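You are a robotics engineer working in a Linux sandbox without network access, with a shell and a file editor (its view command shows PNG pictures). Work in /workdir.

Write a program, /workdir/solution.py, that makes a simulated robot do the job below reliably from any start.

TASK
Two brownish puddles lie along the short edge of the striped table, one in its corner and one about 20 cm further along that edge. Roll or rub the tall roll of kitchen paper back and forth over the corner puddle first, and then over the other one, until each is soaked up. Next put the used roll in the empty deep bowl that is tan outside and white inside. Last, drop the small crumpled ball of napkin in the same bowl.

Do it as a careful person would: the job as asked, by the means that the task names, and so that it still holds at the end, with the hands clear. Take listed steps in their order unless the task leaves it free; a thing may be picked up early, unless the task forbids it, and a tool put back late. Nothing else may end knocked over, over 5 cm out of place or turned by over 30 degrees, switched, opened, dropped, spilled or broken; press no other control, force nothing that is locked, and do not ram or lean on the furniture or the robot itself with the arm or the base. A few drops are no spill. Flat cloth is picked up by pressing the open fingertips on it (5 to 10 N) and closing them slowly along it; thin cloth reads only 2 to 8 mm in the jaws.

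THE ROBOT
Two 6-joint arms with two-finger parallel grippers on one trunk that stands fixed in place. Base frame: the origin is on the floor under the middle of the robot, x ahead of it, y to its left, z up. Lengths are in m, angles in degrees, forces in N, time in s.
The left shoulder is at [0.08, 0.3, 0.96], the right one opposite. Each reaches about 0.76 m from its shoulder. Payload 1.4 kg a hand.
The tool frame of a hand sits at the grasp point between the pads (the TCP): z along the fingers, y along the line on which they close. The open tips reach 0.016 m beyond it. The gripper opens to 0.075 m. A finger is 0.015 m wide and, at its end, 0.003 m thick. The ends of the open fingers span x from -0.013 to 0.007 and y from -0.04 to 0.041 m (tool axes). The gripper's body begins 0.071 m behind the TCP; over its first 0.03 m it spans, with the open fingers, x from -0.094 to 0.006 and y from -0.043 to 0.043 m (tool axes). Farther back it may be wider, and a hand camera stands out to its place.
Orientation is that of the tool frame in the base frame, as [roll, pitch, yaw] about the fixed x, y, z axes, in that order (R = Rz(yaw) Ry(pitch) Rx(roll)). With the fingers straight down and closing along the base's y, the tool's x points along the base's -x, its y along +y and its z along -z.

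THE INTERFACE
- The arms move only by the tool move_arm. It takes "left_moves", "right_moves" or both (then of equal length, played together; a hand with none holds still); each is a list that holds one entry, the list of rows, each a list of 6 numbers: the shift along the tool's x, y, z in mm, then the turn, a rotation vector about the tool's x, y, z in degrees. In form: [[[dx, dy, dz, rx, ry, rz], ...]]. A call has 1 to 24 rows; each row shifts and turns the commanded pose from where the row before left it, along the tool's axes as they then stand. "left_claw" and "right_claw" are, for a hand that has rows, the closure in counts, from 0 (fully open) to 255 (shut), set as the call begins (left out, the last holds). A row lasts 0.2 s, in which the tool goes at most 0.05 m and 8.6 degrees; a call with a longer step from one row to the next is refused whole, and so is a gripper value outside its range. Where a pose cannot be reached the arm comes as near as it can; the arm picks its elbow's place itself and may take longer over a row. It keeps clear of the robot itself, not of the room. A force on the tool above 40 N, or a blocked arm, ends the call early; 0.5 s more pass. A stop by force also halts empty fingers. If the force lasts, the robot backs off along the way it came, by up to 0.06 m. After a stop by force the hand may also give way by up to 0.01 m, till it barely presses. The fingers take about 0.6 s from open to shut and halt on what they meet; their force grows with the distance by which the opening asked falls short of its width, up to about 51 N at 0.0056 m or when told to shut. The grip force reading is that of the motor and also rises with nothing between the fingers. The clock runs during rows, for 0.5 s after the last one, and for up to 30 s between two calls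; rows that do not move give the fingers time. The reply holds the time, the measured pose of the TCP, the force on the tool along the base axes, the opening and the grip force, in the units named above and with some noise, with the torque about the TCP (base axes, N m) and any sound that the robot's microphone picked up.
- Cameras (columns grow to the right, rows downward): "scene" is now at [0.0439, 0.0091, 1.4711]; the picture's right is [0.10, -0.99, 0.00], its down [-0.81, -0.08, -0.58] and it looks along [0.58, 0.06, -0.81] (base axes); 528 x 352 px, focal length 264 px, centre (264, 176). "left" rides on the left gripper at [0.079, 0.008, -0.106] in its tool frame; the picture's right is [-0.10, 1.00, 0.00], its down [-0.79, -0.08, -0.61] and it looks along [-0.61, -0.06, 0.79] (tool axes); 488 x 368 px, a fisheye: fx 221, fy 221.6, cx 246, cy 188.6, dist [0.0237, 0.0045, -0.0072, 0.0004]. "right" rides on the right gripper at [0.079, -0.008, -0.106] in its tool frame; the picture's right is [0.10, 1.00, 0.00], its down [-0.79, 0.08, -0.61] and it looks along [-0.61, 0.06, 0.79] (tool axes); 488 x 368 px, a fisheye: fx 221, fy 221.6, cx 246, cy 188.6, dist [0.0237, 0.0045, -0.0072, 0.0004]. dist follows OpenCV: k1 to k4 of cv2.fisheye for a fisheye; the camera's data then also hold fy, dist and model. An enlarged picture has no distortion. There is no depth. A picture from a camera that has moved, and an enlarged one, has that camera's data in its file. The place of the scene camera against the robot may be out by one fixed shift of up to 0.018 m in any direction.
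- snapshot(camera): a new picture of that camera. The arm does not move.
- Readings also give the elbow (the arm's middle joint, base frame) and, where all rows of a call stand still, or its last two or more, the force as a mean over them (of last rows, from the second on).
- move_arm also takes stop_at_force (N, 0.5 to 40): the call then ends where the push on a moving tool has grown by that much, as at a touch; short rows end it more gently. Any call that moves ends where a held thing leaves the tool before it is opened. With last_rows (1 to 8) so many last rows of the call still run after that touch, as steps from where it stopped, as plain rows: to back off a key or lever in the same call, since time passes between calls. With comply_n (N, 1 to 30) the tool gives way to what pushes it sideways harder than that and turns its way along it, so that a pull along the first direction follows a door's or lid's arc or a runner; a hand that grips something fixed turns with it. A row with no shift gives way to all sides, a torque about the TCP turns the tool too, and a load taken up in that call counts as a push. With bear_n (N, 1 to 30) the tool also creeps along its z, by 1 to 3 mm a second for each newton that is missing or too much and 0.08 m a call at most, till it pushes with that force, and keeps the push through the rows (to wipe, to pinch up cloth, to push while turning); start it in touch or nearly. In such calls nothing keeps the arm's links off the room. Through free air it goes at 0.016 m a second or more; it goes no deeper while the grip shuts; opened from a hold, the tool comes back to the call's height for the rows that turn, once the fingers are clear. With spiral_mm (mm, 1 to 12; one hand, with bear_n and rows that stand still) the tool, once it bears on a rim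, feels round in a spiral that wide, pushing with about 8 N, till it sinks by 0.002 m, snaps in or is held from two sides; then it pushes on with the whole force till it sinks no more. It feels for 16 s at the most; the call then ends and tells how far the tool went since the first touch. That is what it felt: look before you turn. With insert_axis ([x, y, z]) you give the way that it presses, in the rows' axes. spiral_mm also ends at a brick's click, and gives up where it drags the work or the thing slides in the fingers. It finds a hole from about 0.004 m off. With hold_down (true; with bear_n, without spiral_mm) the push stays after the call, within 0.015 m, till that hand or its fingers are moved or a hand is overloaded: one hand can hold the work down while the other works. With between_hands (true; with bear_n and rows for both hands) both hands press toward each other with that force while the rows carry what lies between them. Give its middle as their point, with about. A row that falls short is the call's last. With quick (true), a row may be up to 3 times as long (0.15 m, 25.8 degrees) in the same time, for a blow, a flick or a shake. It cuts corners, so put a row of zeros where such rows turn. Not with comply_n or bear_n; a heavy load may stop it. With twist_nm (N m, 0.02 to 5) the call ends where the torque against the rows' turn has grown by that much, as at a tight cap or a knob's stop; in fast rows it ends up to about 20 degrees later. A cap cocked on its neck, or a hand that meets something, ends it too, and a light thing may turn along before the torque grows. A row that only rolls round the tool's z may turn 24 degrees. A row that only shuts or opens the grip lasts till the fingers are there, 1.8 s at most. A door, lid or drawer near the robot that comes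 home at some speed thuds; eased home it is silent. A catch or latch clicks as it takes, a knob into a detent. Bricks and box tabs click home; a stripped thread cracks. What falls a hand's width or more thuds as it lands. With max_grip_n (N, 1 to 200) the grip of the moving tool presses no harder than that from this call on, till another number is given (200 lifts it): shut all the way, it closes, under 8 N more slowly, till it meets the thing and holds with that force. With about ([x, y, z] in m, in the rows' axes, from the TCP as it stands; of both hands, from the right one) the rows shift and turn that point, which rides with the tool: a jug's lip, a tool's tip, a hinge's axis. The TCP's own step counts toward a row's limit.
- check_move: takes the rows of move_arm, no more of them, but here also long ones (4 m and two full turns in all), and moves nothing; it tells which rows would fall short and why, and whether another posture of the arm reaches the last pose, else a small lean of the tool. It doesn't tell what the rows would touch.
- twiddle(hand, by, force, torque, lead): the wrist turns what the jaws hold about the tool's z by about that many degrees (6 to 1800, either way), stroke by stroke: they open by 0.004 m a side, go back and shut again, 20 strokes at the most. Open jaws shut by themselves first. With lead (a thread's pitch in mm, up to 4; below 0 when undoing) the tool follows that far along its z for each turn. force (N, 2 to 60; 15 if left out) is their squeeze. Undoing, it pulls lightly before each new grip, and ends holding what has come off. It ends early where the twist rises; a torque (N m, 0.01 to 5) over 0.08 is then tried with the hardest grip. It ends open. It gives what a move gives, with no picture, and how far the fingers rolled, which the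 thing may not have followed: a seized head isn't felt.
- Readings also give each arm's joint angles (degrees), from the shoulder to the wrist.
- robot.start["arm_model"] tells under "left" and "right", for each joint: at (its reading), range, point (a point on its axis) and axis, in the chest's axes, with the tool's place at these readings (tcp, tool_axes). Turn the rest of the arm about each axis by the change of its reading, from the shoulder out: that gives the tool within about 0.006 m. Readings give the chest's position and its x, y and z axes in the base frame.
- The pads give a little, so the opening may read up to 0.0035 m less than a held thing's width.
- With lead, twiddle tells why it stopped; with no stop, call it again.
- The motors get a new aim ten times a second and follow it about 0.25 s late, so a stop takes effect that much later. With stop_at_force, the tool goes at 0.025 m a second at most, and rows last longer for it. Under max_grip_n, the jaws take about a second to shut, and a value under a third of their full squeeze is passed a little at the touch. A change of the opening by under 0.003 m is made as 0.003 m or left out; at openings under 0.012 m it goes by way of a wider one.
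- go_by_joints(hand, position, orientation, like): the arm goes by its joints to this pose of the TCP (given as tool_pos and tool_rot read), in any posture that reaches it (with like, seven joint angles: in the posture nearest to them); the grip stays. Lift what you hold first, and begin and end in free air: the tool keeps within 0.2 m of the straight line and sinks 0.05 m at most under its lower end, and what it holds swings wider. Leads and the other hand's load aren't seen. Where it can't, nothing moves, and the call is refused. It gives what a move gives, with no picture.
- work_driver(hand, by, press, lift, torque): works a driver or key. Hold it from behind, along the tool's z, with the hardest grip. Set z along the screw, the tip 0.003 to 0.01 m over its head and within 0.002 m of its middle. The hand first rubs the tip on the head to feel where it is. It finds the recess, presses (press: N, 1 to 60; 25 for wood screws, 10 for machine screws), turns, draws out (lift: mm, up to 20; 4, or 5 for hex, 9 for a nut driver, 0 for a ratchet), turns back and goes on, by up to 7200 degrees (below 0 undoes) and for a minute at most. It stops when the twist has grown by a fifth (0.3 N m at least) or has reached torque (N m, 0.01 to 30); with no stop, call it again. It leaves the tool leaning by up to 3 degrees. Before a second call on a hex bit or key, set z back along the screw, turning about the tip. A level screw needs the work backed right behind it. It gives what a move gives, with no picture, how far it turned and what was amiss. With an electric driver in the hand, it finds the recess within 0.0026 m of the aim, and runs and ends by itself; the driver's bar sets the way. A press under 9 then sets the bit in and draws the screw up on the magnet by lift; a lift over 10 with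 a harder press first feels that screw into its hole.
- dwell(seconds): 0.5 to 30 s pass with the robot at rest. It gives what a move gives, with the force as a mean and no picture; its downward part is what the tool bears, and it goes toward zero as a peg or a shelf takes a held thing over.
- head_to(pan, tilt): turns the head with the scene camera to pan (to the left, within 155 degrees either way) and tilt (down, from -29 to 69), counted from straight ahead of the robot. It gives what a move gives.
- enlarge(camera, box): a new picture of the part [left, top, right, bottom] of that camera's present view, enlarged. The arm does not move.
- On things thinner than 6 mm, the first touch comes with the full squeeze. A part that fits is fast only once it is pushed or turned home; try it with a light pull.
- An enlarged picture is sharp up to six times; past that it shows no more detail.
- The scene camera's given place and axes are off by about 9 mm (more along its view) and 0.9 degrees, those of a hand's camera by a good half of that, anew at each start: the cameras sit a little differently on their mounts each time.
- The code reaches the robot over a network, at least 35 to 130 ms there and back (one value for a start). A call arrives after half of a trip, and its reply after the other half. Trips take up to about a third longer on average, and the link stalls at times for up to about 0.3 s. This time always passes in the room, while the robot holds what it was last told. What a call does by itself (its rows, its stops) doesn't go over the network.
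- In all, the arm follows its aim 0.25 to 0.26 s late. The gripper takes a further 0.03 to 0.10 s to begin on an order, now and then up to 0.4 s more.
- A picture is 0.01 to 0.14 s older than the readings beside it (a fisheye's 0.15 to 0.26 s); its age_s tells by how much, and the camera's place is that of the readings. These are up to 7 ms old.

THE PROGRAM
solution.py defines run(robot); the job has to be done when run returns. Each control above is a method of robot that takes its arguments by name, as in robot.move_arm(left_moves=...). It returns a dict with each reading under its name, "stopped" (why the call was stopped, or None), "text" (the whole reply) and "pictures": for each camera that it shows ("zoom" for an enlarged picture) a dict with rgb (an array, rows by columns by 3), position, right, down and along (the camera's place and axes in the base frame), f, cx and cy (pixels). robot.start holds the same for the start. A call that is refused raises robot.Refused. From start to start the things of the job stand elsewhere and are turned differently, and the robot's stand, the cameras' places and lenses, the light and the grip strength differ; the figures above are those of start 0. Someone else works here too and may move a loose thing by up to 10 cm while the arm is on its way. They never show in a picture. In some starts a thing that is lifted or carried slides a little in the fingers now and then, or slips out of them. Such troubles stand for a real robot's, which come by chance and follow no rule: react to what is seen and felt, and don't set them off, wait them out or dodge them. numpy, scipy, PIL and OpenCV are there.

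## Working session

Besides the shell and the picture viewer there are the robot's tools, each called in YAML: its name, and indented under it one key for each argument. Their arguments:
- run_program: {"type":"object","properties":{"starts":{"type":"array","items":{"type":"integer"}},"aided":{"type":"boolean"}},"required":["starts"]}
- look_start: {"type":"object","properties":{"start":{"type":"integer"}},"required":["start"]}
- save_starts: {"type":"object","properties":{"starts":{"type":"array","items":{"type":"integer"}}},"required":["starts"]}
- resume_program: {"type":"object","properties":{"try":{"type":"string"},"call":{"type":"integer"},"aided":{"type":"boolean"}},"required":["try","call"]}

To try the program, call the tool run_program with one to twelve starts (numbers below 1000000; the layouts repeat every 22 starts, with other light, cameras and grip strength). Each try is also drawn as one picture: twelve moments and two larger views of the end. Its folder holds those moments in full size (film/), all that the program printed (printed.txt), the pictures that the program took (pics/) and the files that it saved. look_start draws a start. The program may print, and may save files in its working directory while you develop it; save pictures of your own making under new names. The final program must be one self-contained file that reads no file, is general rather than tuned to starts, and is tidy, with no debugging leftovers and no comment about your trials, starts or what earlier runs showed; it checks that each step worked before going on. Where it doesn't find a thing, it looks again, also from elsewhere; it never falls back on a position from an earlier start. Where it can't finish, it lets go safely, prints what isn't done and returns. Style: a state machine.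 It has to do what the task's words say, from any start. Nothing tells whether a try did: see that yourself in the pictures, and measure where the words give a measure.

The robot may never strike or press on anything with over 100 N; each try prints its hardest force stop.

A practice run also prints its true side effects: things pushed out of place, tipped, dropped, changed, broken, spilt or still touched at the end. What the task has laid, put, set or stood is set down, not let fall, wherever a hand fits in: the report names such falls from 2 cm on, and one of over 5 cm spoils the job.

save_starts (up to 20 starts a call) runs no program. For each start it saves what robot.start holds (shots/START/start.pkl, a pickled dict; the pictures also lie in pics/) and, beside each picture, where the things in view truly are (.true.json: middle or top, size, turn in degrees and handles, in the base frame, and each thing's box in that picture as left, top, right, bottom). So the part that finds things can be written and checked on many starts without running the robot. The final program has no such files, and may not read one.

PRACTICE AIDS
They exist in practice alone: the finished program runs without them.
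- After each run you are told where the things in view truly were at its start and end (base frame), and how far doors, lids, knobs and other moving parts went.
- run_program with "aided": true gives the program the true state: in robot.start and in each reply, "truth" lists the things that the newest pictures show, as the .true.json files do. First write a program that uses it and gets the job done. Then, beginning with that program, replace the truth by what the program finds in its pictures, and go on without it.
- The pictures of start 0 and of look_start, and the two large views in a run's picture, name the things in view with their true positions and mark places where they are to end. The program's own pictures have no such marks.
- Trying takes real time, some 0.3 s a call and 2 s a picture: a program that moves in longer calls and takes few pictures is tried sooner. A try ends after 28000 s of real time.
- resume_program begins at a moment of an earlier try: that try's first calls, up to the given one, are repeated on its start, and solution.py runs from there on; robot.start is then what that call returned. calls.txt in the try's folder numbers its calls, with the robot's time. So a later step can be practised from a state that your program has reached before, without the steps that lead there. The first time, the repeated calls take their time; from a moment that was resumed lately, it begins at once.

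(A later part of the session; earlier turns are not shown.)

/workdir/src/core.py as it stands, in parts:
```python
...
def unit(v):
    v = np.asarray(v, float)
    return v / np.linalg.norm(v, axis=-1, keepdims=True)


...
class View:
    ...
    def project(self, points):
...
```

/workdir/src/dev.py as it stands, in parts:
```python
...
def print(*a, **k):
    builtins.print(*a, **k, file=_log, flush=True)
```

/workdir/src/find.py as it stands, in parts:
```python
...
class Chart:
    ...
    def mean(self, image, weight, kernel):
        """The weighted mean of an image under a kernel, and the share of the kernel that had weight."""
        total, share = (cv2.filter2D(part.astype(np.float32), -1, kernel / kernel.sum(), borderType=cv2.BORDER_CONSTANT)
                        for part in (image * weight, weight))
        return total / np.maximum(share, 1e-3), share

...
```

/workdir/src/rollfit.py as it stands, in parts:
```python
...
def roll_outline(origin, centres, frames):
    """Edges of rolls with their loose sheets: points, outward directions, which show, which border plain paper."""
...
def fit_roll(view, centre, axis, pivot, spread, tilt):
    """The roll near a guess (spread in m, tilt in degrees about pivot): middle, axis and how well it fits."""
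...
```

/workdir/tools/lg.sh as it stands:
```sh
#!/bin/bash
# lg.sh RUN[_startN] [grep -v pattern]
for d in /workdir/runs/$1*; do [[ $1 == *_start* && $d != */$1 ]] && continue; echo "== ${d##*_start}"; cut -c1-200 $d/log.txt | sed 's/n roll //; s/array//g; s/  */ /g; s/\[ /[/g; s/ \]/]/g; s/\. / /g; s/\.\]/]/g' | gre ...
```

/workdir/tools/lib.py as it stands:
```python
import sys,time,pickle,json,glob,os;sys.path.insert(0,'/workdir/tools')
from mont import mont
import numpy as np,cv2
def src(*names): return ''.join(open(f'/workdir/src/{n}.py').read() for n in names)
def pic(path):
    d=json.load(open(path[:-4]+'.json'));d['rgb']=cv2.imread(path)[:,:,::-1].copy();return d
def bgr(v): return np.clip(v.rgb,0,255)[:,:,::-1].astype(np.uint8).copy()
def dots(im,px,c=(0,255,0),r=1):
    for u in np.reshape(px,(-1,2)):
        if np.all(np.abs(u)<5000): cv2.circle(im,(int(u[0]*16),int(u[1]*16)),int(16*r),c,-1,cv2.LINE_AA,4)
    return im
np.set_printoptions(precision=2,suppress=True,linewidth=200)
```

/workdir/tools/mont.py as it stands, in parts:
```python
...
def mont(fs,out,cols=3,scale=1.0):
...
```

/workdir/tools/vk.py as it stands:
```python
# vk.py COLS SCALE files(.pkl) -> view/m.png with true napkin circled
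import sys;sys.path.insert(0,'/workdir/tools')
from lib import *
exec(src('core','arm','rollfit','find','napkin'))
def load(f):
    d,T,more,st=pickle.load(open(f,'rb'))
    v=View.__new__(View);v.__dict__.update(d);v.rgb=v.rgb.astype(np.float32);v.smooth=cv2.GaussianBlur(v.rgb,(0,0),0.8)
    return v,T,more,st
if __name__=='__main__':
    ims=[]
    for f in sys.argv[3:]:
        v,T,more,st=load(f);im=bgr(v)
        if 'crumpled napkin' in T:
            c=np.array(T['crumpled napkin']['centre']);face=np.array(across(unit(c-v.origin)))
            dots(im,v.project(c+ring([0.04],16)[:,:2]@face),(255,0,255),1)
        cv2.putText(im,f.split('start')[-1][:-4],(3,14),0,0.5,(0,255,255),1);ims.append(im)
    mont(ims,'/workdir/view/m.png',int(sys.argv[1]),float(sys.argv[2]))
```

run_program:
  starts: [1,7,10,12,17,21,100,101,102,103,104,105]
  aided: true

```text
start 1: the program ran to its end; ended at 242 s after 212 calls; force stops 0; side effects: none; picture: runs/020_start1/film.png
truly, at the start (base frame, m): kitchen roll middle [0.709, 0.099, 0.949], turned -30.0 degrees; enamel bowl middle [0.54, -0.13, 0.915], turned -90.0 degrees; crumpled napkin middle [0.691, -0.03, 0.87], turned -158.0 degrees; dough crate middle [0.625, -0.395, 0.896], turned -86.0 degrees; dough crate lid middle [0.625, -0.395, 0.945], turned -86.0 degrees; striped cloth middle [0.628, -0.39, 0.946], its own corners [[0.397, -0.237, 0.933], [0.433, -0.57, 0.925], [0.843, -0.539, 0.928], [0.814, -0.223, 0.908]], 92% lying open
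truly, at the end (base frame, m): kitchen roll middle [0.505, -0.127, 0.953], turned -69.0 degrees; enamel bowl middle [0.54, -0.13, 0.915], turned -90.0 degrees; crumpled napkin middle [0.565, -0.082, 0.873], turned 154.0 degrees; dough crate middle [0.625, -0.395, 0.896], turned -86.0 degrees; dough crate lid middle [0.625, -0.395, 0.945], turned -86.0 degrees; striped cloth middle [0.628, -0.39, 0.946], its own corners [[0.397, -0.237, 0.933], [0.433, -0.57, 0.925], [0.843, -0.539, 0.928], [0.814, -0.223, 0.908]], 92% lying open
truly, parts that move: red storage box latch turns from 0 (shut) to 80 (open) degrees: -0 at the start, -0 to -0 on the way, -0 at the end; red storage box lid turns from 0 (shut) to 110 (open) degrees: -0 at the start, -0 to -0 on the way, -0 at the end

start 7: the program ran to its end; ended at 211 s after 168 calls; force stops 0; side effects: none; picture: runs/020_start7/film.png
truly, at the start (base frame, m): kitchen roll middle [0.635, 0.199, 0.949], turned -46.0 degrees; enamel bowl middle [0.49, -0.18, 0.915], turned -90.0 degrees; crumpled napkin middle [0.623, -0.13, 0.87], turned -84.0 degrees; striped cloth middle [0.578, -0.44, 0.946], its own corners [[0.347, -0.287, 0.933], [0.383, -0.62, 0.925], [0.793, -0.589, 0.928], [0.764, -0.273, 0.908]], 92% lying open; dough crate middle [0.575, -0.445, 0.896], turned -86.0 degrees
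truly, at the end (base frame, m): kitchen roll middle [0.459, -0.174, 0.952], turned -87.0 degrees; enamel bowl middle [0.49, -0.181, 0.915], turned -90.0 degrees; crumpled napkin middle [0.518, -0.138, 0.876], turned -10.0 degrees; striped cloth middle [0.578, -0.44, 0.946], its own corners [[0.347, -0.287, 0.933], [0.383, -0.62, 0.925], [0.793, -0.589, 0.928], [0.764, -0.273, 0.908]], 92% lying open; dough crate middle [0.575, -0.445, 0.896], turned -86.0 degrees
truly, parts that move: red storage box latch turns from 0 (shut) to 80 (open) degrees: -0 at the start, -0 to -0 on the way, -0 at the end; red storage box lid turns from 0 (shut) to 110 (open) degrees: -0 at the start, -0 to -0 on the way, -0 at the end

start 10: the program ran to its end; ended at 258 s after 273 calls; force stops 0; side effects: none; picture: runs/020_start10/film.png
truly, at the start (base frame, m): kitchen roll middle [0.793, 0.126, 0.949], turned -104.0 degrees; enamel bowl middle [0.59, -0.13, 0.915], turned -90.0 degrees; crumpled napkin middle [0.758, -0.059, 0.87], turned 177.0 degrees; dough crate middle [0.675, -0.395, 0.896], turned -86.0 degrees; dough crate lid middle [0.675, -0.395, 0.945], turned -86.0 degrees; striped cloth middle [0.678, -0.39, 0.946], its own corners [[0.447, -0.237, 0.933], [0.483, -0.57, 0.925], [0.893, -0.539, 0.928], [0.864, -0.223, 0.908]], 92% lying open
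truly, at the end (base frame, m): kitchen roll middle [0.741, 0.048, 0.881], turned -112.0 degrees; enamel bowl middle [0.59, -0.13, 0.915], turned -90.0 degrees; crumpled napkin middle [0.687, 0.017, 0.869], turned -173.0 degrees; dough crate middle [0.675, -0.395, 0.896], turned -86.0 degrees; dough crate lid middle [0.675, -0.395, 0.945], turned -86.0 degrees; striped cloth middle [0.678, -0.39, 0.946], its own corners [[0.447, -0.237, 0.933], [0.483, -0.57, 0.925], [0.893, -0.539, 0.928], [0.864, -0.223, 0.908]], 92% lying open
truly, parts that move: red storage box latch turns from 0 (shut) to 80 (open) degrees: -0 at the start, -0 to -0 on the way, -0 at the end; red storage box lid turns from 0 (shut) to 110 (open) degrees: -0 at the start, -0 to -0 on the way, -0 at the end

start 12: the program ran to its end; ended at 272 s after 226 calls; force stops 0; side effects: enamel bowl was pushed out of place; picture: runs/020_start12/film.png
truly, at the start (base frame, m): kitchen roll middle [0.727, 0.164, 0.949], turned -162.0 degrees; enamel bowl middle [0.59, -0.23, 0.915], turned -90.0 degrees; crumpled napkin middle [0.752, -0.033, 0.87], turned 48.0 degrees; dough crate middle [0.675, -0.495, 0.896], turned -86.0 degrees; dough crate lid middle [0.675, -0.495, 0.945], turned -86.0 degrees; striped cloth middle [0.678, -0.49, 0.946], its own corners [[0.447, -0.337, 0.933], [0.483, -0.67, 0.925], [0.893, -0.639, 0.928], [0.864, -0.323, 0.908]], 92% lying open
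truly, at the end (base frame, m): kitchen roll middle [0.584, 0.131, 0.881], turned -104.0 degrees; enamel bowl middle [0.53, -0.193, 0.915], turned -110.0 degrees; crumpled napkin middle [0.615, 0.017, 0.87], turned 33.0 degrees; dough crate middle [0.675, -0.495, 0.896], turned -86.0 degrees; dough crate lid middle [0.675, -0.495, 0.945], turned -86.0 degrees; striped cloth middle [0.678, -0.49, 0.946], its own corners [[0.447, -0.337, 0.933], [0.483, -0.67, 0.925], [0.893, -0.639, 0.928], [0.864, -0.323, 0.908]], 92% lying open
truly, parts that move: red storage box latch turns from 0 (shut) to 80 (open) degrees: -0 at the start, -0 to -0 on the way, -0 at the end

start 17: the program ran to its end; ended at 440 s after 391 calls; force stops 0; side effects: none; picture: runs/020_start17/film.png
truly, at the start (base frame, m): kitchen roll middle [0.709, -0.011, 0.949], turned 28.0 degrees; enamel bowl middle [0.54, -0.23, 0.915], turned -90.0 degrees; crumpled napkin middle [0.692, -0.106, 0.87], turned -149.0 degrees; dough crate middle [0.625, -0.495, 0.896], turned -86.0 degrees; dough crate lid middle [0.625, -0.495, 0.945], turned -86.0 degrees; striped cloth middle [0.628, -0.49, 0.946], its own corners [[0.397, -0.337, 0.933], [0.433, -0.67, 0.925], [0.843, -0.639, 0.928], [0.814, -0.323, 0.907]], 92% lying open
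truly, at the end (base frame, m): kitchen roll middle [0.529, 0.11, 0.881], turned 65.0 degrees; enamel bowl middle [0.54, -0.23, 0.915], turned -90.0 degrees; crumpled napkin middle [0.641, -0.035, 0.871], turned -150.0 degrees; dough crate middle [0.625, -0.495, 0.896], turned -86.0 degrees; dough crate lid middle [0.625, -0.495, 0.945], turned -86.0 degrees; striped cloth middle [0.628, -0.49, 0.946], its own corners [[0.397, -0.337, 0.933], [0.433, -0.67, 0.925], [0.843, -0.639, 0.928], [0.814, -0.323, 0.907]], 92% lying open
truly, parts that move: red storage box latch turns from 0 (shut) to 80 (open) degrees: -0 at the start, -0 to -0 on the way, -0 at the end; red storage box lid turns from 0 (shut) to 110 (open) degrees: -0 at the start, -0 to -0 on the way, -0 at the end

start 21: the program ran to its end; ended at 212 s after 182 calls; force stops 0; side effects: none; picture: runs/020_start21/film.png
truly, at the start (base frame, m): kitchen roll middle [0.728, -0.027, 0.949], turned -171.0 degrees; enamel bowl middle [0.59, -0.18, 0.915], turned -90.0 degrees; crumpled napkin middle [0.637, -0.01, 0.87], turned 86.0 degrees; dough crate middle [0.675, -0.445, 0.896], turned -86.0 degrees; dough crate lid middle [0.675, -0.445, 0.945], turned -86.0 degrees; striped cloth middle [0.678, -0.44, 0.946], its own corners [[0.447, -0.287, 0.933], [0.483, -0.62, 0.925], [0.893, -0.589, 0.928], [0.864, -0.273, 0.908]], 92% lying open
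truly, at the end (base frame, m): kitchen roll middle [0.55, -0.19, 0.954], turned 142.0 degrees; enamel bowl middle [0.59, -0.18, 0.915], turned -90.0 degrees; crumpled napkin middle [0.645, -0.177, 0.877], turned 116.0 degrees; dough crate middle [0.675, -0.445, 0.896], turned -86.0 degrees; dough crate lid middle [0.675, -0.445, 0.945], turned -86.0 degrees; striped cloth middle [0.678, -0.44, 0.946], its own corners [[0.447, -0.287, 0.933], [0.483, -0.62, 0.925], [0.893, -0.589, 0.928], [0.864, -0.273, 0.908]], 92% lying open
truly, parts that move: red storage box latch turns from 0 (shut) to 80 (open) degrees: -0 at the start, -0 to -0 on the way, -0 at the end

start 100: the program ran to its end; ended at 282 s after 229 calls; force stops 0; side effects: none; picture: runs/020_start100/film.png
truly, at the start (base frame, m): kitchen roll middle [0.727, 0.164, 0.949], turned -162.0 degrees; enamel bowl middle [0.59, -0.23, 0.915], turned -90.0 degrees; crumpled napkin middle [0.752, -0.033, 0.87], turned 48.0 degrees; dough crate middle [0.675, -0.495, 0.896], turned -86.0 degrees; dough crate lid middle [0.675, -0.495, 0.945], turned -86.0 degrees; striped cloth middle [0.678, -0.49, 0.946], its own corners [[0.447, -0.337, 0.933], [0.483, -0.67, 0.925], [0.893, -0.639, 0.928], [0.864, -0.323, 0.908]], 92% lying open
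truly, at the end (base frame, m): kitchen roll middle [0.582, -0.211, 0.953], turned 163.0 degrees; enamel bowl middle [0.578, -0.221, 0.915], turned -93.0 degrees; dough crate middle [0.675, -0.495, 0.896], turned -86.0 degrees; dough crate lid middle [0.675, -0.495, 0.945], turned -86.0 degrees; striped cloth middle [0.678, -0.49, 0.946], its own corners [[0.447, -0.337, 0.933], [0.483, -0.67, 0.925], [0.893, -0.639, 0.928], [0.864, -0.323, 0.908]], 92% lying open
truly, parts that move: red storage box latch turns from 0 (shut) to 80 (open) degrees: -0 at the start, -0 to -0 on the way, -0 at the end; red storage box lid turns from 0 (shut) to 110 (open) degrees: -0 at the start, -0 to -0 on the way, -0 at the end

start 101: the program ran to its end; ended at 196 s after 159 calls; force stops 0; side effects: none; picture: runs/020_start101/film.png
truly, at the start (base frame, m): kitchen roll middle [0.707, 0.211, 0.949], turned 4.0 degrees; enamel bowl middle [0.49, -0.13, 0.915], turned -90.0 degrees; crumpled napkin middle [0.63, 0.036, 0.87], turned 146.0 degrees; striped cloth middle [0.578, -0.39, 0.946], its own corners [[0.347, -0.237, 0.933], [0.383, -0.57, 0.925], [0.793, -0.539, 0.928], [0.764, -0.223, 0.908]], 92% lying open; dough crate middle [0.575, -0.395, 0.896], turned -86.0 degrees
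truly, at the end (base frame, m): kitchen roll middle [0.446, -0.129, 0.956], turned -33.0 degrees; enamel bowl middle [0.49, -0.13, 0.915], turned -90.0 degrees; crumpled napkin middle [0.526, -0.095, 0.874], turned 101.0 degrees; striped cloth middle [0.578, -0.39, 0.946], its own corners [[0.347, -0.237, 0.933], [0.383, -0.57, 0.925], [0.793, -0.539, 0.928], [0.764, -0.223, 0.908]], 92% lying open; dough crate middle [0.575, -0.395, 0.896], turned -86.0 degrees
truly, parts that move: red storage box latch turns from 0 (shut) to 80 (open) degrees: -0 at the start, -0 to -0 on the way, -0 at the end; red storage box lid turns from 0 (shut) to 110 (open) degrees: -0 at the start, -0 to -0 on the way, -0 at the end

start 102: the program ran to its end; ended at 188 s after 155 calls; force stops 0; side effects: none; picture: runs/020_start102/film.png
truly, at the start (base frame, m): kitchen roll middle [0.68, 0.052, 0.949], turned -60.0 degrees; enamel bowl middle [0.59, -0.18, 0.915], turned -90.0 degrees; crumpled napkin middle [0.761, 0.044, 0.87], turned -89.0 degrees; dough crate middle [0.675, -0.445, 0.896], turned -86.0 degrees; dough crate lid middle [0.675, -0.445, 0.945], turned -86.0 degrees; striped cloth middle [0.678, -0.44, 0.946], its own corners [[0.447, -0.287, 0.933], [0.483, -0.62, 0.925], [0.893, -0.589, 0.928], [0.864, -0.273, 0.908]], 92% lying open
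truly, at the end (base frame, m): kitchen roll middle [0.551, -0.176, 0.954], turned -72.0 degrees; enamel bowl middle [0.59, -0.18, 0.915], turned -90.0 degrees; crumpled napkin middle [0.632, -0.142, 0.876], turned -56.0 degrees; dough crate middle [0.675, -0.445, 0.896], turned -86.0 degrees; dough crate lid middle [0.675, -0.445, 0.945], turned -86.0 degrees; striped cloth middle [0.678, -0.44, 0.946], its own corners [[0.447, -0.287, 0.933], [0.483, -0.62, 0.925], [0.893, -0.589, 0.928], [0.864, -0.273, 0.908]], 92% lying open
truly, parts that move: red storage box latch turns from 0 (shut) to 80 (open) degrees: -0 at the start, -0 to -0 on the way, -0 at the end; red storage box lid turns from 0 (shut) to 110 (open) degrees: -0 at the start, -0 to -0 on the way, -0 at the end

start 103: the program ran to its end; ended at 258 s after 210 calls; force stops 0; side effects: enamel bowl was pushed out of place; picture: runs/020_start103/film.png
truly, at the start (base frame, m): kitchen roll middle [0.68, 0.068, 0.949], turned -152.0 degrees; enamel bowl middle [0.49, -0.18, 0.915], turned -90.0 degrees; crumpled napkin middle [0.672, -0.03, 0.87], turned -34.0 degrees; striped cloth middle [0.578, -0.44, 0.946], its own corners [[0.347, -0.287, 0.933], [0.383, -0.62, 0.925], [0.793, -0.589, 0.928], [0.764, -0.273, 0.908]], 92% lying open; dough crate middle [0.575, -0.445, 0.896], turned -86.0 degrees
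truly, at the end (base frame, m): kitchen roll middle [0.476, 0.131, 0.949], turned -135.0 degrees; enamel bowl middle [0.433, -0.14, 0.915], turned -85.0 degrees; crumpled napkin middle [0.654, 0.013, 0.87], turned -47.0 degrees; striped cloth middle [0.578, -0.44, 0.946], its own corners [[0.347, -0.287, 0.933], [0.383, -0.62, 0.925], [0.793, -0.589, 0.928], [0.764, -0.273, 0.908]], 92% lying open; dough crate middle [0.575, -0.445, 0.896], turned -86.0 degrees
truly, parts that move: red storage box latch turns from 0 (shut) to 80 (open) degrees: -0 at the start, -0 to -0 on the way, -0 at the end; red storage box lid turns from 0 (shut) to 110 (open) degrees: -0 at the start, -0 to -0 on the way, -0 at the end

start 104: the program ran to its end; ended at 163 s after 134 calls; force stops 0; side effects: none; picture: runs/020_start104/film.png
truly, at the start (base frame, m): kitchen roll middle [0.675, 0.088, 0.949], turned 101.0 degrees; enamel bowl middle [0.54, -0.18, 0.915], turned -90.0 degrees; crumpled napkin middle [0.586, 0.041, 0.87], turned 69.0 degrees; dough crate middle [0.625, -0.445, 0.896], turned -86.0 degrees; dough crate lid middle [0.625, -0.445, 0.945], turned -86.0 degrees; striped cloth middle [0.628, -0.44, 0.946], its own corners [[0.397, -0.287, 0.933], [0.433, -0.62, 0.925], [0.843, -0.589, 0.928], [0.814, -0.273, 0.908]], 92% lying open
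truly, at the end (base frame, m): kitchen roll middle [0.497, -0.182, 0.956], turned 60.0 degrees; enamel bowl middle [0.54, -0.18, 0.915], turned -90.0 degrees; crumpled napkin middle [0.577, -0.144, 0.875], turned 77.0 degrees; dough crate middle [0.625, -0.445, 0.896], turned -86.0 degrees; dough crate lid middle [0.625, -0.445, 0.945], turned -86.0 degrees; striped cloth middle [0.628, -0.44, 0.946], its own corners [[0.397, -0.287, 0.933], [0.433, -0.62, 0.925], [0.843, -0.589, 0.928], [0.814, -0.273, 0.907]], 92% lying open
truly, parts that move: red storage box latch turns from 0 (shut) to 80 (open) degrees: -0 at the start, -0 to -0 on the way, -0 at the end

start 105: the program ran to its end; ended at 326 s after 331 calls; force stops 0; side effects: none; picture: runs/020_start105/film.png
truly, at the start (base frame, m): kitchen roll middle [0.709, -0.011, 0.949], turned 28.0 degrees; enamel bowl middle [0.54, -0.23, 0.915], turned -90.0 degrees; crumpled napkin middle [0.692, -0.106, 0.87], turned -149.0 degrees; dough crate middle [0.625, -0.495, 0.896], turned -86.0 degrees; dough crate lid middle [0.625, -0.495, 0.945], turned -86.0 degrees; striped cloth middle [0.628, -0.49, 0.946], its own corners [[0.397, -0.337, 0.933], [0.433, -0.67, 0.925], [0.843, -0.639, 0.928], [0.814, -0.323, 0.907]], 92% lying open
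truly, at the end (base frame, m): kitchen roll middle [0.627, -0.071, 0.881], turned -151.0 degrees; enamel bowl middle [0.54, -0.23, 0.915], turned -90.0 degrees; crumpled napkin middle [0.669, -0.025, 0.871], turned -145.0 degrees; dough crate middle [0.625, -0.495, 0.896], turned -86.0 degrees; dough crate lid middle [0.625, -0.495, 0.945], turned -86.0 degrees; striped cloth middle [0.628, -0.49, 0.946], its own corners [[0.397, -0.337, 0.933], [0.433, -0.67, 0.925], [0.843, -0.639, 0.928], [0.814, -0.323, 0.907]], 92% lying open
truly, parts that move: red storage box latch turns from 0 (shut) to 80 (open) degrees: -0 at the start, -0 to -0 on the way, -0 at the end; red storage box lid turns from 0 (shut) to 110 (open) degrees: -0 at the start, -0 to -0 on the way, -0 at the end
```

```bash
cd /workdir && F='see bowl|study|near|touched|plan|napkin\?|PUDDLE|RUB|SURVEY|CALIB|^ bowl|puddles|standing|wet|shift|sunk|^ true|napkin moved|^ hold'; for s in 10 12 103; do tools/lg.sh 020_start$s "$F" | sed -n '1p;7,52p' | cut -c1-150; done
```

```text
== 10
 napkin! [0.496 -0.165 0.87] 0.49 err [-262 -106]
TAKE_ROLL 18
 check hold 0.23 pitch -7 -8 depth 16 14 err old [-0 -4] new [-1 -12]
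REGRIP 44
 check hold 0.26 pitch -7 -7 depth 16 15 err old [2 -3] new [7 -10]
 ~ 50 IN HAND [93 4 -15] -> [89 2 -17] tilt 1 gap 0.0529
TAKE_ROLL 60
 check hold 0.21 pitch 36 49 depth 16 19 err old [1 -1] new [19 -10]
 check hold 0.31 pitch 36 53 depth 16 21 err old [1 -0] new [30 -4]
 check hold 0.28 pitch 36 33 depth 16 15 err old [3 -3] new [-2 -2]
 check hold 0.3 pitch 36 35 depth 16 16 err old [3 -3] new [2 -6]
 ~ 143 IN HAND [75 2 51] -> [79 2 48] tilt 1 gap 0.0502
RAKE 151
 napkin! [0.493 -0.165 0.87] 0.5 err [-265 -106]
 napkin! [0.55 0.319 0.87] 0.39 err [-208 378]
 lookout [0.569 0.292 1.11] [0.719 -0.01 -0.695] 152 173 68
 napkin! [0.762 -0.048 0.87] 0.6 err [4 11]
 rake [20 0.06 -15 0.032 0.009 0.054]
 ~ 160 IN HAND [79 2 48] -> [84 4 38] tilt 39 gap 0.0502
 check hold 0.21 pitch 36 32 depth 16 16 err old [8 -11] new [1 -13]
 ~ 172 IN HAND [84 4 38] -> [83 -0 41] tilt 27 gap 0.05
RAKE 175
 napkin! [0.691 0.025 0.87] 0.77 err [4 2]
 rake [20 0.06 -30 0.049 0.009 0.045]
 tight way 0.034 0.036
 ~ 185 IN HAND [83 -0 41] -> [220 48 185] tilt 90 gap 0.0
TROUBLE Lost() [0.622 0.105 1.141] time_s: 184.6 left_tool_pos: [0.6222, 0.1051, 1.1386] left_tool_rot: [-161.4, 74.9, 157.7] left_ft_force: [0.3, -0.
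 roll in bowl [0.545 -0.052 0.946] [-0.372 0.644 0.669] 0.6 err [-196 -100]
 see roll [0.614 -0.059 0.947] [-0.014 0.009 1] 0.06 err [-127 -107]
 lying [0.768 0.045 0.884] [-0.891 0.454 0] 0.98 err [27 -3]
 see roll [0.746 0.052 0.877] [-0.926 0.378 0.006] 0.46 err [5 4]
 napkin! [0.811 -0.017 0.87] 0.26 err [124 -34]
 napkin! [0.698 0.024 0.87] 0.46 err [11 7]
TAKE_ROLL 191
 roll in bowl [0.552 -0.037 0.944] [-0.312 0.7 0.643] 0.61 err [-189 -85]
 lying [0.765 0.04 0.883] [-0.951 0.309 0] 0.99 err [24 -8]
 see roll [0.742 0.052 0.88] [-0.927 0.374 0.014] 0.47 err [1 4]
 napkin! [0.814 -0.018 0.87] 0.23 err [127 -35]
 napkin! [0.696 0.024 0.87] 0.47 err [9 7]
TAKE_ROLL 196
 roll in bowl [0.525 -0.163 0.956] [-0.484 -0.28 0.829] 0.53 err [-216 -211]
 lying [0.765 0.048 0.883] [-0.891 0.454 0] 0.98 err [24 0]
 see roll [0.739 0.05 0.885] [-0.925 0.379 0.013] 0.46 err [-2 2]
 napkin! [0.811 -0.02 0.87] 0.23 err [124 -37]
 napkin! [0.499 -0.166 0.87] 0.55 err [-188 -183]
TAKE_ROLL 201
== 12
TAKE_ROLL 17
 check hold 0.16 pitch 20 24 depth 24 27 err old [-2 -0] new [8 1]
REGRIP 42
 check hold 0.05 pitch 20 21 depth 24 22 err old [-2 1] new [2 6]
TAKE_ROLL 56
 check hold 0.26 pitch 37 50 depth 20 24 err old [8 -2] new [29 -11]
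 check hold 0.25 pitch 37 50 depth 20 24 err old [8 0] new [27 -6]
 check hold 0.2 pitch 37 50 depth 20 24 err old [7 -6] new [24 -17]
RAKE 135
 napkin! [0.751 -0.031 0.87] 0.89 err [-1 2]
 rake [0 0.06 0 0.079 0.009 0.058]
 check hold 0.27 pitch 37 50 depth 20 23 err old [7 -6] new [21 -13]
 ~ 143 IN HAND [77 -1 43] -> [78 3 41] tilt 37 gap 0.0507
RAKE 157
 ~ 159 IN HAND [78 3 41] -> [76 -2 42] tilt 2 gap 0.0507
 napkin! [0.682 -0.007 0.87] 0.95 err [1 0]
 rake [0 0.06 0 0.106 0.009 0.048]
 check hold 0.25 pitch 37 50 depth 20 23 err old [7 -6] new [24 -15]
 ~ 169 IN HAND [76 -2 42] -> [79 3 42] tilt 23 gap 0.0507
RAKE 177
 napkin! [0.614 0.02 0.87] 0.98 err [-1 3]
STOW_ROLL 179
 ~ 184 IN HAND [79 3 42] -> [78 -4 42] tilt 35 gap 0.0507
 check hold 0.21 pitch 37 53 depth 20 22 err old [8 -3] new [23 -21]
 ~ 189 IN HAND [78 -4 42] -> [82 -2 36] tilt 26 gap 0.0507
 in bowl True 0.054
 ~ 194 IN HAND [82 -2 36] -> [87 -0 32] tilt 27 gap 0.0507
STOW_ROLL 194
 check hold 0.15 pitch 37 52 depth 20 26 err old [13 -13] new [26 -27]
 in bowl True 0.051
 ~ 204 l bowl moved [590 -230 915] -> [586 -225 915] tilt 0 gap 0.0507
STOW_ROLL 204
 check hold 0.15 pitch 37 53 depth 20 26 err old [14 -14] new [27 -28]
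 in bowl True 0.05
 ~ 215 l bowl moved [586 -225 915] -> [574 -216 915] tilt 0 gap 0.0507
STOW_ROLL 215
 check hold 0.15 pitch 37 50 depth 20 23 err old [17 -16] new [25 -32]
 ~ 220 IN HAND [87 -0 32] -> [91 -1 9] tilt 18 gap 0.0507
 in bowl True 0.116
 ~ 225 IN HAND [91 -1 9] -> [97 -0 9] tilt 15 gap 0.0507
 ~ 225 l bowl moved [574 -216 915] -> [571 -208 915] tilt 0 gap 0.0507
STOW_ROLL 225
 check hold 0.11 pitch 37 50 depth 20 24 err old [32 -29] new [44 -41]
 ~ 230 IN HAND [97 -0 9] -> [94 -3 -3] tilt 13 gap 0.0507
 ~ 230 l bowl moved [571 -208 915] -> [567 -205 915] tilt 0 gap 0.0507
 in bowl True 0.11
== 103
 see roll [0.698 0.07 0.929] [-0.013 0.007 1] 0.46 err [18 2]
 see roll [0.708 0.071 0.921] [-0.01 0.007 1] 0.47 err [28 3]
 see roll [0.685 0.063 0.946] [-0.009 0.011 1] 0.47 err [5 -5]
 napkin! [0.66 -0.035 0.87] 0.93 err [-12 -5]
TAKE_ROLL 42
 check hold 0.36 pitch 25 41 depth 18 16 err old [2 -5] new [27 -17]
 check hold 0.28 pitch 25 27 depth 18 21 err old [3 -1] new [6 -8]
 ~ 88 IN HAND [87 4 31] -> [85 -0 28] tilt 1 gap 0.0524
 check hold 0.28 pitch 25 28 depth 18 20 err old [5 -1] new [10 -9]
 check hold 0.31 pitch 25 20 depth 18 17 err old [3 -6] new [-5 -6]
RAKE 142
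 napkin! [0.659 -0.036 0.87] 0.94 err [-13 -6]
 rake [0 0.035 0 0.106 0.009 0.027]
 ~ 148 IN HAND [85 -0 28] -> [94 3 25] tilt 10 gap 0.0524
 ~ 149 IN HAND [94 3 25] -> [88 4 26] tilt 10 gap 0.0524
 check hold 0.24 pitch 25 26 depth 18 20 err old [6 -7] new [10 -5]
RAKE 165
 napkin! [0.64 0.008 0.87] 0.97 err [-14 -5]
STOW_ROLL 168
 check hold 0.32 pitch 25 26 depth 18 20 err old [5 -5] new [4 -12]
 ~ 178 IN HAND [88 4 26] -> [88 0 19] tilt 20 gap 0.0524
 in bowl True 0.047
 ~ 183 l bowl moved [490 -180 915] -> [486 -177 915] tilt 0 gap 0.0524
STOW_ROLL 183
 check hold 0.36 pitch 25 17 depth 18 11 err old [8 -11] new [1 -8]
 in bowl True 0.047
 ~ 193 l bowl moved [486 -177 915] -> [480 -173 915] tilt 0 gap 0.0524
STOW_ROLL 193
 check hold 0.2 pitch 25 23 depth 18 20 err old [9 -12] new [4 -13]
 in bowl True 0.048
 ~ 203 l bowl moved [480 -173 915] -> [474 -169 915] tilt 0 gap 0.0522
STOW_ROLL 203
 check hold 0.24 pitch 25 24 depth 18 13 err old [9 -12] new [7 -14]
 ~ 209 IN HAND [88 0 19] -> [90 4 -3] tilt 17 gap 0.0517
 ~ 210 IN HAND [90 4 -3] -> [91 1 -23] tilt 13 gap 0.0517
 ~ 210 l bowl moved [474 -169 915] -> [451 -151 935] tilt 21 gap 0.0517
 ~ 210 l bowl moved [451 -151 935] -> [424 -135 943] tilt 41 gap 0.0516
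 in bowl False 0.038
 ~ 214 IN HAND [91 1 -23] -> [93 2 -10] tilt 16 gap 0.0499
 ~ 214 l bowl moved [424 -135 943] -> [436 -140 915] tilt 0 gap 0.0499
STOW_ROLL 214
 check hold 0.19 pitch 25 19 depth 18 16 err old [27 -35] new [12 -43]
STOW_ROLL 215
 check hold 0.28 pitch 25 23 depth 18 25 err old [26 -36] new [20 -28]
 ~ 222 IN HAND [93 2 -10] -> [89 4 -19] tilt 13 gap 0.0498
 in bowl True 0.102
```

```bash
cd /workdir && F='see bowl|study|near|touched|plan|napkin\?|napkin!|PUDDLE|RUB|SURVEY|CALIB|^ bowl|puddles|standing|wet|shift|^ true|napkin moved|^ hold|check hold|roll in bowl|see roll|lying'; for s in 17 105 100; do tools/lg.sh 020_start$s "$F" | sed -n '1,36p' | cut -c1-130; done; grep -A8 "Lost" runs/020_start10/log.txt | head -3 | cut -c1-300; grep -n " 18[0-9]\.[0-9] s" runs/020_start10/calls.txt
```

```text
== 17
START 0
TAKE_ROLL 18
 sunk [2.1 -0.8 -0.7]
REGRIP 43
 ~ 46 IN HAND [90 -5 12] -> [71 -3 15] tilt 0 gap 0.0517
 ~ 46 IN HAND [71 -3 15] -> [86 -4 13] tilt 2 gap 0.0517
TAKE_ROLL 59
 sunk [1.3 0.7 -0.7]
 ~ 107 IN HAND [74 -2 45] -> [78 -3 48] tilt 0 gap 0.0498
 ~ 120 IN HAND [78 -3 48] -> [81 -7 46] tilt 0 gap 0.0495
RAKE 129
 ~ 129 IN HAND [81 -7 46] -> [83 -4 51] tilt 0 gap 0.0495
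 rake [20 0.06 0 0.047 0.009 0.054]
 ~ 140 IN HAND [83 -4 51] -> [87 -5 47] tilt 32 gap 0.0495
RAKE 148
 rake [0 0.06 0 0.087 0.009 0.04]
TROUBLE Blocked('stopped in row 1 (left hand): the arm was blocked; the commanded pose is now the measured one') [0.677 -0.055 1.0
RAKE 163
 rake [0 0.06 0 0.087 0.009 0.04]
 ~ 170 IN HAND [87 -5 47] -> [93 -4 47] tilt 22 gap 0.0495
 ~ 171 IN HAND [93 -4 47] -> [86 -3 48] tilt 23 gap 0.0495
TROUBLE Blocked('stopped in row 1 (left hand): the arm was blocked; the commanded pose is now the measured one') [0.677 -0.056 1.0
RAKE 179
 ~ 181 IN HAND [86 -3 48] -> [89 -3 54] tilt 1 gap 0.0495
 rake [0 0.06 0 0.087 0.009 0.04]
 ~ 186 IN HAND [89 -3 54] -> [95 -5 48] tilt 20 gap 0.0493
TROUBLE Blocked('stopped in row 1 (left hand): the arm was blocked; the commanded pose is now the measured one') [0.677 -0.055 1.0
RAKE 194
 rake [0 0.06 0 0.086 0.009 0.039]
TROUBLE Blocked('stopped in row 1 (left hand): the arm was blocked; the commanded pose is now the measured one') [0.674 -0.053 1.0
RAKE 208
 rake [0 0.035 0 0.086 0.009 0.033]
TROUBLE Blocked('stopped in row 1 (left hand): the arm was blocked; the commanded pose is now the measured one') [0.668 -0.05 1.06
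RAKE 222
 rake [0 0.035 0 0.085 0.009 0.027]
== 105
START 0
TAKE_ROLL 19
 sunk [-1.5 -0.2 -2.4]
REGRIP 48
 ~ 50 IN HAND [88 -5 18] -> [54 -5 22] tilt 1 gap 0.0525
 ~ 51 IN HAND [54 -5 22] -> [83 -5 20] tilt 2 gap 0.0525
TAKE_ROLL 64
 sunk [0.4 -1.2 1.3]
 ~ 112 IN HAND [77 -3 46] -> [81 -3 49] tilt 1 gap 0.0498
RAKE 136
 rake [20 0.06 0 0.046 0.009 0.054]
 ~ 142 IN HAND [81 -3 49] -> [91 -4 49] tilt 27 gap 0.0498
 ~ 152 IN HAND [91 -4 49] -> [80 -8 66] tilt 35 gap 0.0498
RAKE 159
 ~ 162 IN HAND [80 -8 66] -> [85 -3 65] tilt 7 gap 0.0495
 rake [0 0.06 0 0.073 0.009 0.046]
 ~ 172 IN HAND [85 -3 65] -> [91 -4 62] tilt 31 gap 0.0495
 ~ 176 IN HAND [91 -4 62] -> [75 -5 78] tilt 37 gap 0.0495
RAKE 183
 rake [0 0.06 0 0.07 0.009 0.039]
RAKE 204
 rake [0 0.06 0 0.07 0.009 0.035]
TROUBLE Blocked('stopped in row 1 (left hand): the arm was blocked; the commanded pose is now the measured one') [0.66 -0.063 1.06
RAKE 220
 rake [0 0.06 0 0.07 0.009 0.035]
 ~ 227 IN HAND [75 -5 78] -> [81 -4 77] tilt 38 gap 0.0495
 ~ 241 IN HAND [81 -4 77] -> [75 -5 78] tilt 30 gap 0.0495
RAKE 241
 rake [0 0.035 0 0.071 0.009 0.024]
 ~ 248 IN HAND [75 -5 78] -> [89 -5 75] tilt 33 gap 0.0495
 ~ 249 IN HAND [89 -5 75] -> [82 -4 74] tilt 34 gap 0.0495
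TROUBLE Blocked('stopped in row 3 (left hand): the arm was blocked; the commanded pose is now the measured one') [0.663 -0.066 1.0
 ~ 258 IN HAND [82 -4 74] -> [219 -21 61] tilt 90 gap 0.0
TROUBLE again Lost()
 ~ 262 IN HAND [219 -21 61] -> [77 -570 190] tilt 90 gap 0.0
== 100
START 0
TAKE_ROLL 18
 sunk [4.1 -0.9 -1.5]
REGRIP 54
TAKE_ROLL 70
 sunk [1.7 -0.6 0.9]
RAKE 149
 rake [0 0.06 0 0.091 0.009 0.058]
RAKE 171
 rake [0 0.06 0 0.111 0.009 0.056]
 ~ 178 IN HAND [79 -2 47] -> [83 0 46] tilt 25 gap 0.0495
RAKE 194
STOW_ROLL 196
 ~ 201 IN HAND [83 0 46] -> [84 -5 46] tilt 35 gap 0.0495
 ~ 206 IN HAND [84 -5 46] -> [89 -3 36] tilt 23 gap 0.0495
 in bowl True 0.052
STOW_ROLL 211
 ~ 218 IN HAND [89 -3 36] -> [92 -4 30] tilt 20 gap 0.0495
 ~ 218 l bowl moved [590 -230 915] -> [583 -223 915] tilt 0 gap 0.0495
 ~ 220 l bowl moved [583 -223 915] -> [578 -221 915] tilt 0 gap 0.0495
 in bowl True 0.016
 ~ 227 moved [544 -217 958] -> [581 -212 954] tilt 1 gap 0.0749
TAKE_NAPKIN 232
 pinch 0.019 [0.621 0.027 0.872] [0.669 -0.324 -0.669]
DROP_NAPKIN 256
 drop [-0.044 -0.025 0.237]
 crinkled 0.12204641103744507 nap at [-0.046 -0.006 0.022]
 lookout [0.519 0.088 1.11] [0.512 -0.505 -0.695] 442 124 66
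TROUBLE Lost() [0.622 0.105 1.141] time_s: 184.6 left_tool_pos: [0.6222, 0.1051, 1.1386] left_tool_rot: [-161.4, 74.9, 157.7] left_ft_force: [0.3, -0.2, -0.4] left_ft_torque: [0.0, 0.0,
SURVEY 188
  bowl [ 0.589 -0.128  0.85 ] 0.92 err [-1.  2.]
148:148 184.6 s move_arm
149:149 185.3 s go_by_joints
150:150 187.2 s move_arm
151:151 188.0 s move_arm
```

```bash
cd /workdir && cat > /tmp/h.py <<'E'
import sys;sys.path.insert(0,'/workdir/tools')
from vk import *
ims=[]
for s,k in ((12,2),(12,7),(17,3),(17,12),(103,2),(1,3),(7,2),(21,4),(104,3)):
    fs=sorted(glob.glob(f'/workdir/runs/020_start{s}/*_hold.pkl'));f=fs[min(k,len(fs)-1)]
    v,T,more,st=load(f);c,ax,q=fit_roll(v,*more);im=bgr(v)
    P,o,fr,pl=roll_outline(v.origin,*fit_roll.last);dots(im,v.project(P[fr]))
    cv2.putText(im,f.split('start')[-1][:-4]+f' {q:.2f}',(3,360),0,0.5,(0,255,255),1);ims.append(im[:260,60:430])
mont(ims,'/workdir/view/m.png',3,1.35)
E
python3 /tmp/h.py
```

```text
(no output)
```

View /workdir/view/m.png

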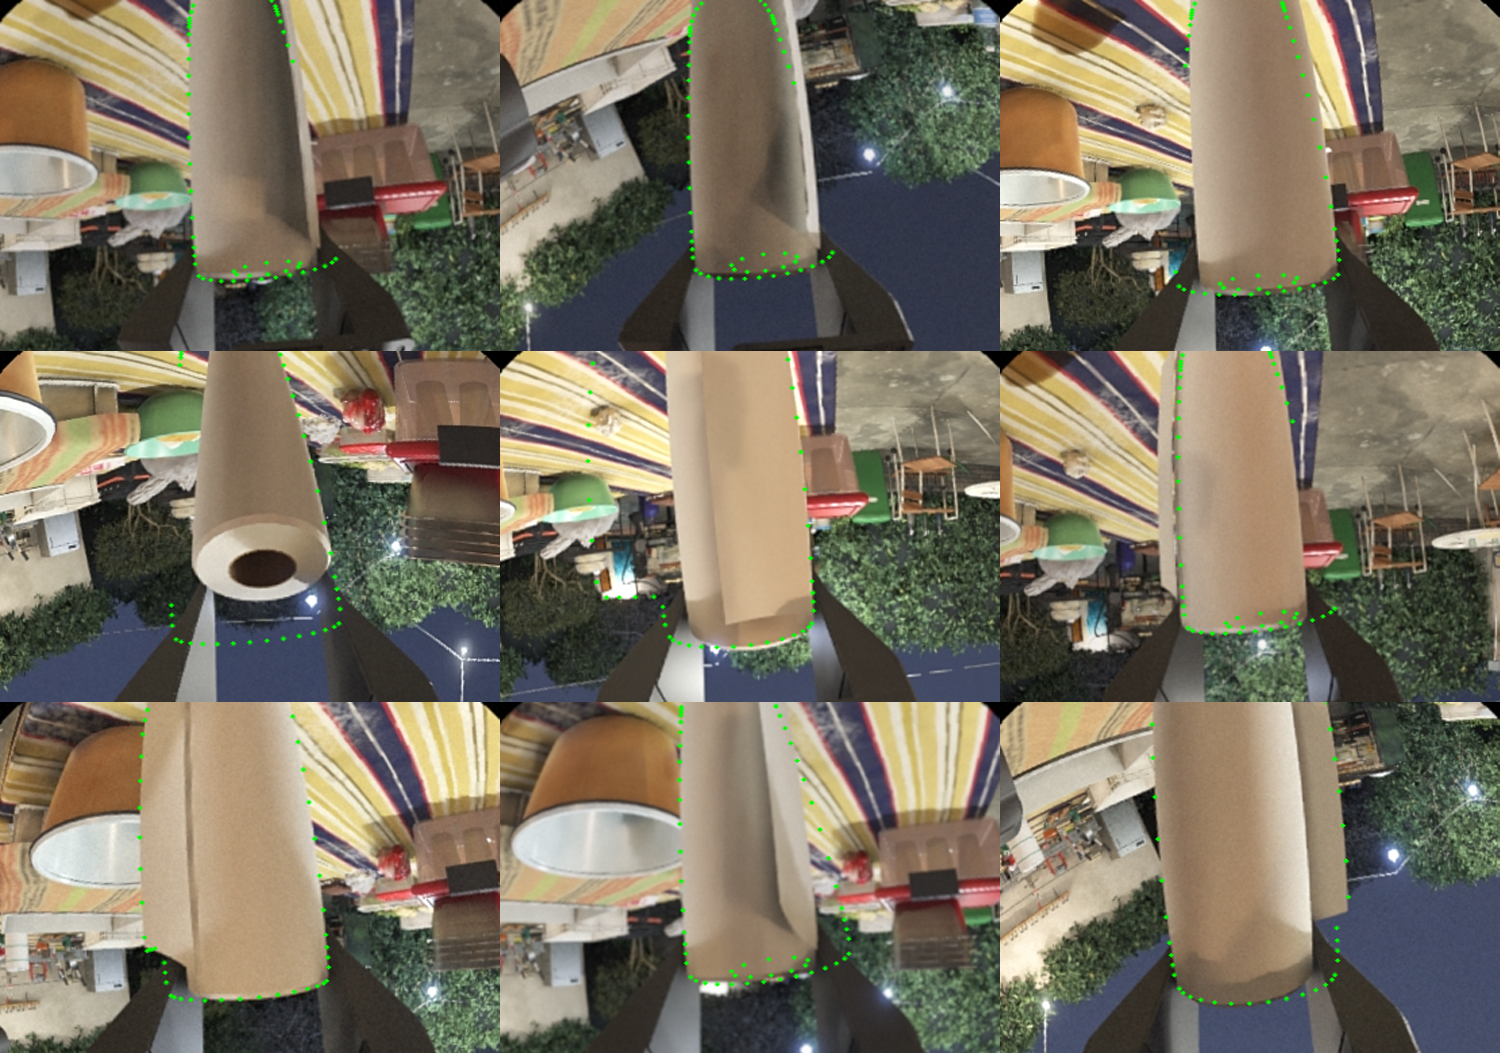

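```bash
cd /workdir && cat > /tmp/h.py <<'E'
import sys;sys.path.insert(0,'/workdir/tools')
from vk import *
from multiprocessing import Pool
def squashed(v,p,A,sy,sx,axis):
    y=A[:,1];x=unit(np.cross(y,axis));S=np.eye(3)+(sy-1)*np.outer(y,y)+(sx-1)*np.outer(x,x)
    w=copy(v);w.origin=p+np.linalg.solve(S,v.origin-p);w.axes=S@v.axes;return w,S
def job(a):
    f,sy,sx=a
    v,T,more,st=load(f);p,A=st['pose'];w,S=squashed(v,p,A,sy,sx,more[1])
    c,ax,q=fit_roll(w,*more);t=np.array(T['kitchen roll']['centre'])
    return q,*((p+S@(c-p)-t)@A*1000),*((more[0]-t)@A*1000)
fs=[]
for s,k in ((12,2),(12,4),(17,3),(103,2),(1,3),(7,2),(21,4),(104,3),(101,2),(102,3),(100,3),(10,3)):
    g=sorted(glob.glob(f'/workdir/runs/020_start{s}/*_hold.pkl'));fs.append(g[min(k,len(g)-1)])
if __name__=='__main__':
  print(os.cpu_count())
  with Pool(8) as P:
    for sy in (0.72,0.76,0.8,0.85):
        for sx in (1.0,1.1,1.2):
            r=np.array(P.map(job,[(f,sy,sx) for f in fs]));print(sy,sx,r[:,0].mean().round(3),'mean',r[:,1:4].mean(0),'sd',r[:,1:4].std(0),'old',r[:,4:].mean(0),r[:,4:].std(0))
E
OMP_NUM_THREADS=1 python3 /tmp/h.py
```

```text
2
0.72 1.0 0.314 mean [-9.23  0.72  9.19] sd [8.62 3.85 7.74] old [-2.07  0.79  4.37] [2.05 2.34 2.76]
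0.72 1.1 0.326 mean [-9.61  1.01 10.31] sd [9.68 3.93 8.24] old [-2.07  0.79  4.37] [2.05 2.34 2.76]
0.72 1.2 0.34 mean [-6.22  1.31  8.42] sd [9.28 3.97 8.23] old [-2.07  0.79  4.37] [2.05 2.34 2.76]
0.76 1.0 0.362 mean [-3.98 -0.8   4.79] sd [4.78 2.52 4.02] old [-2.07  0.79  4.37] [2.05 2.34 2.76]
0.76 1.1 0.349 mean [-6.18 -0.06  7.76] sd [5.62 3.06 4.97] old [-2.07  0.79  4.37] [2.05 2.34 2.76]
0.76 1.2 0.334 mean [-7.81  0.46  9.96] sd [8.78 3.3  7.33] old [-2.07  0.79  4.37] [2.05 2.34 2.76]
0.8 1.0 0.37 mean [-7.48 -0.47  8.45] sd [7.81 3.48 7.36] old [-2.07  0.79  4.37] [2.05 2.34 2.76]
0.8 1.1 0.372 mean [-8.3  -0.19  9.83] sd [7.73 3.28 6.73] old [-2.07  0.79  4.37] [2.05 2.34 2.76]
0.8 1.2 0.353 mean [-10.34   0.27  12.66] sd [9.77 3.22 8.24] old [-2.07  0.79  4.37] [2.05 2.34 2.76]
0.85 1.0 0.353 mean [-14.39  -0.85  15.08] sd [6.99 3.27 7.74] old [-2.07  0.79  4.37] [2.05 2.34 2.76]
0.85 1.1 0.346 mean [-15.09  -0.86  16.54] sd [7.8  3.49 7.9 ] old [-2.07  0.79  4.37] [2.05 2.34 2.76]
0.85 1.2 0.358 mean [-14.81  -1.18  17.13] sd [8.25 3.6  7.89] old [-2.07  0.79  4.37] [2.05 2.34 2.76]
```

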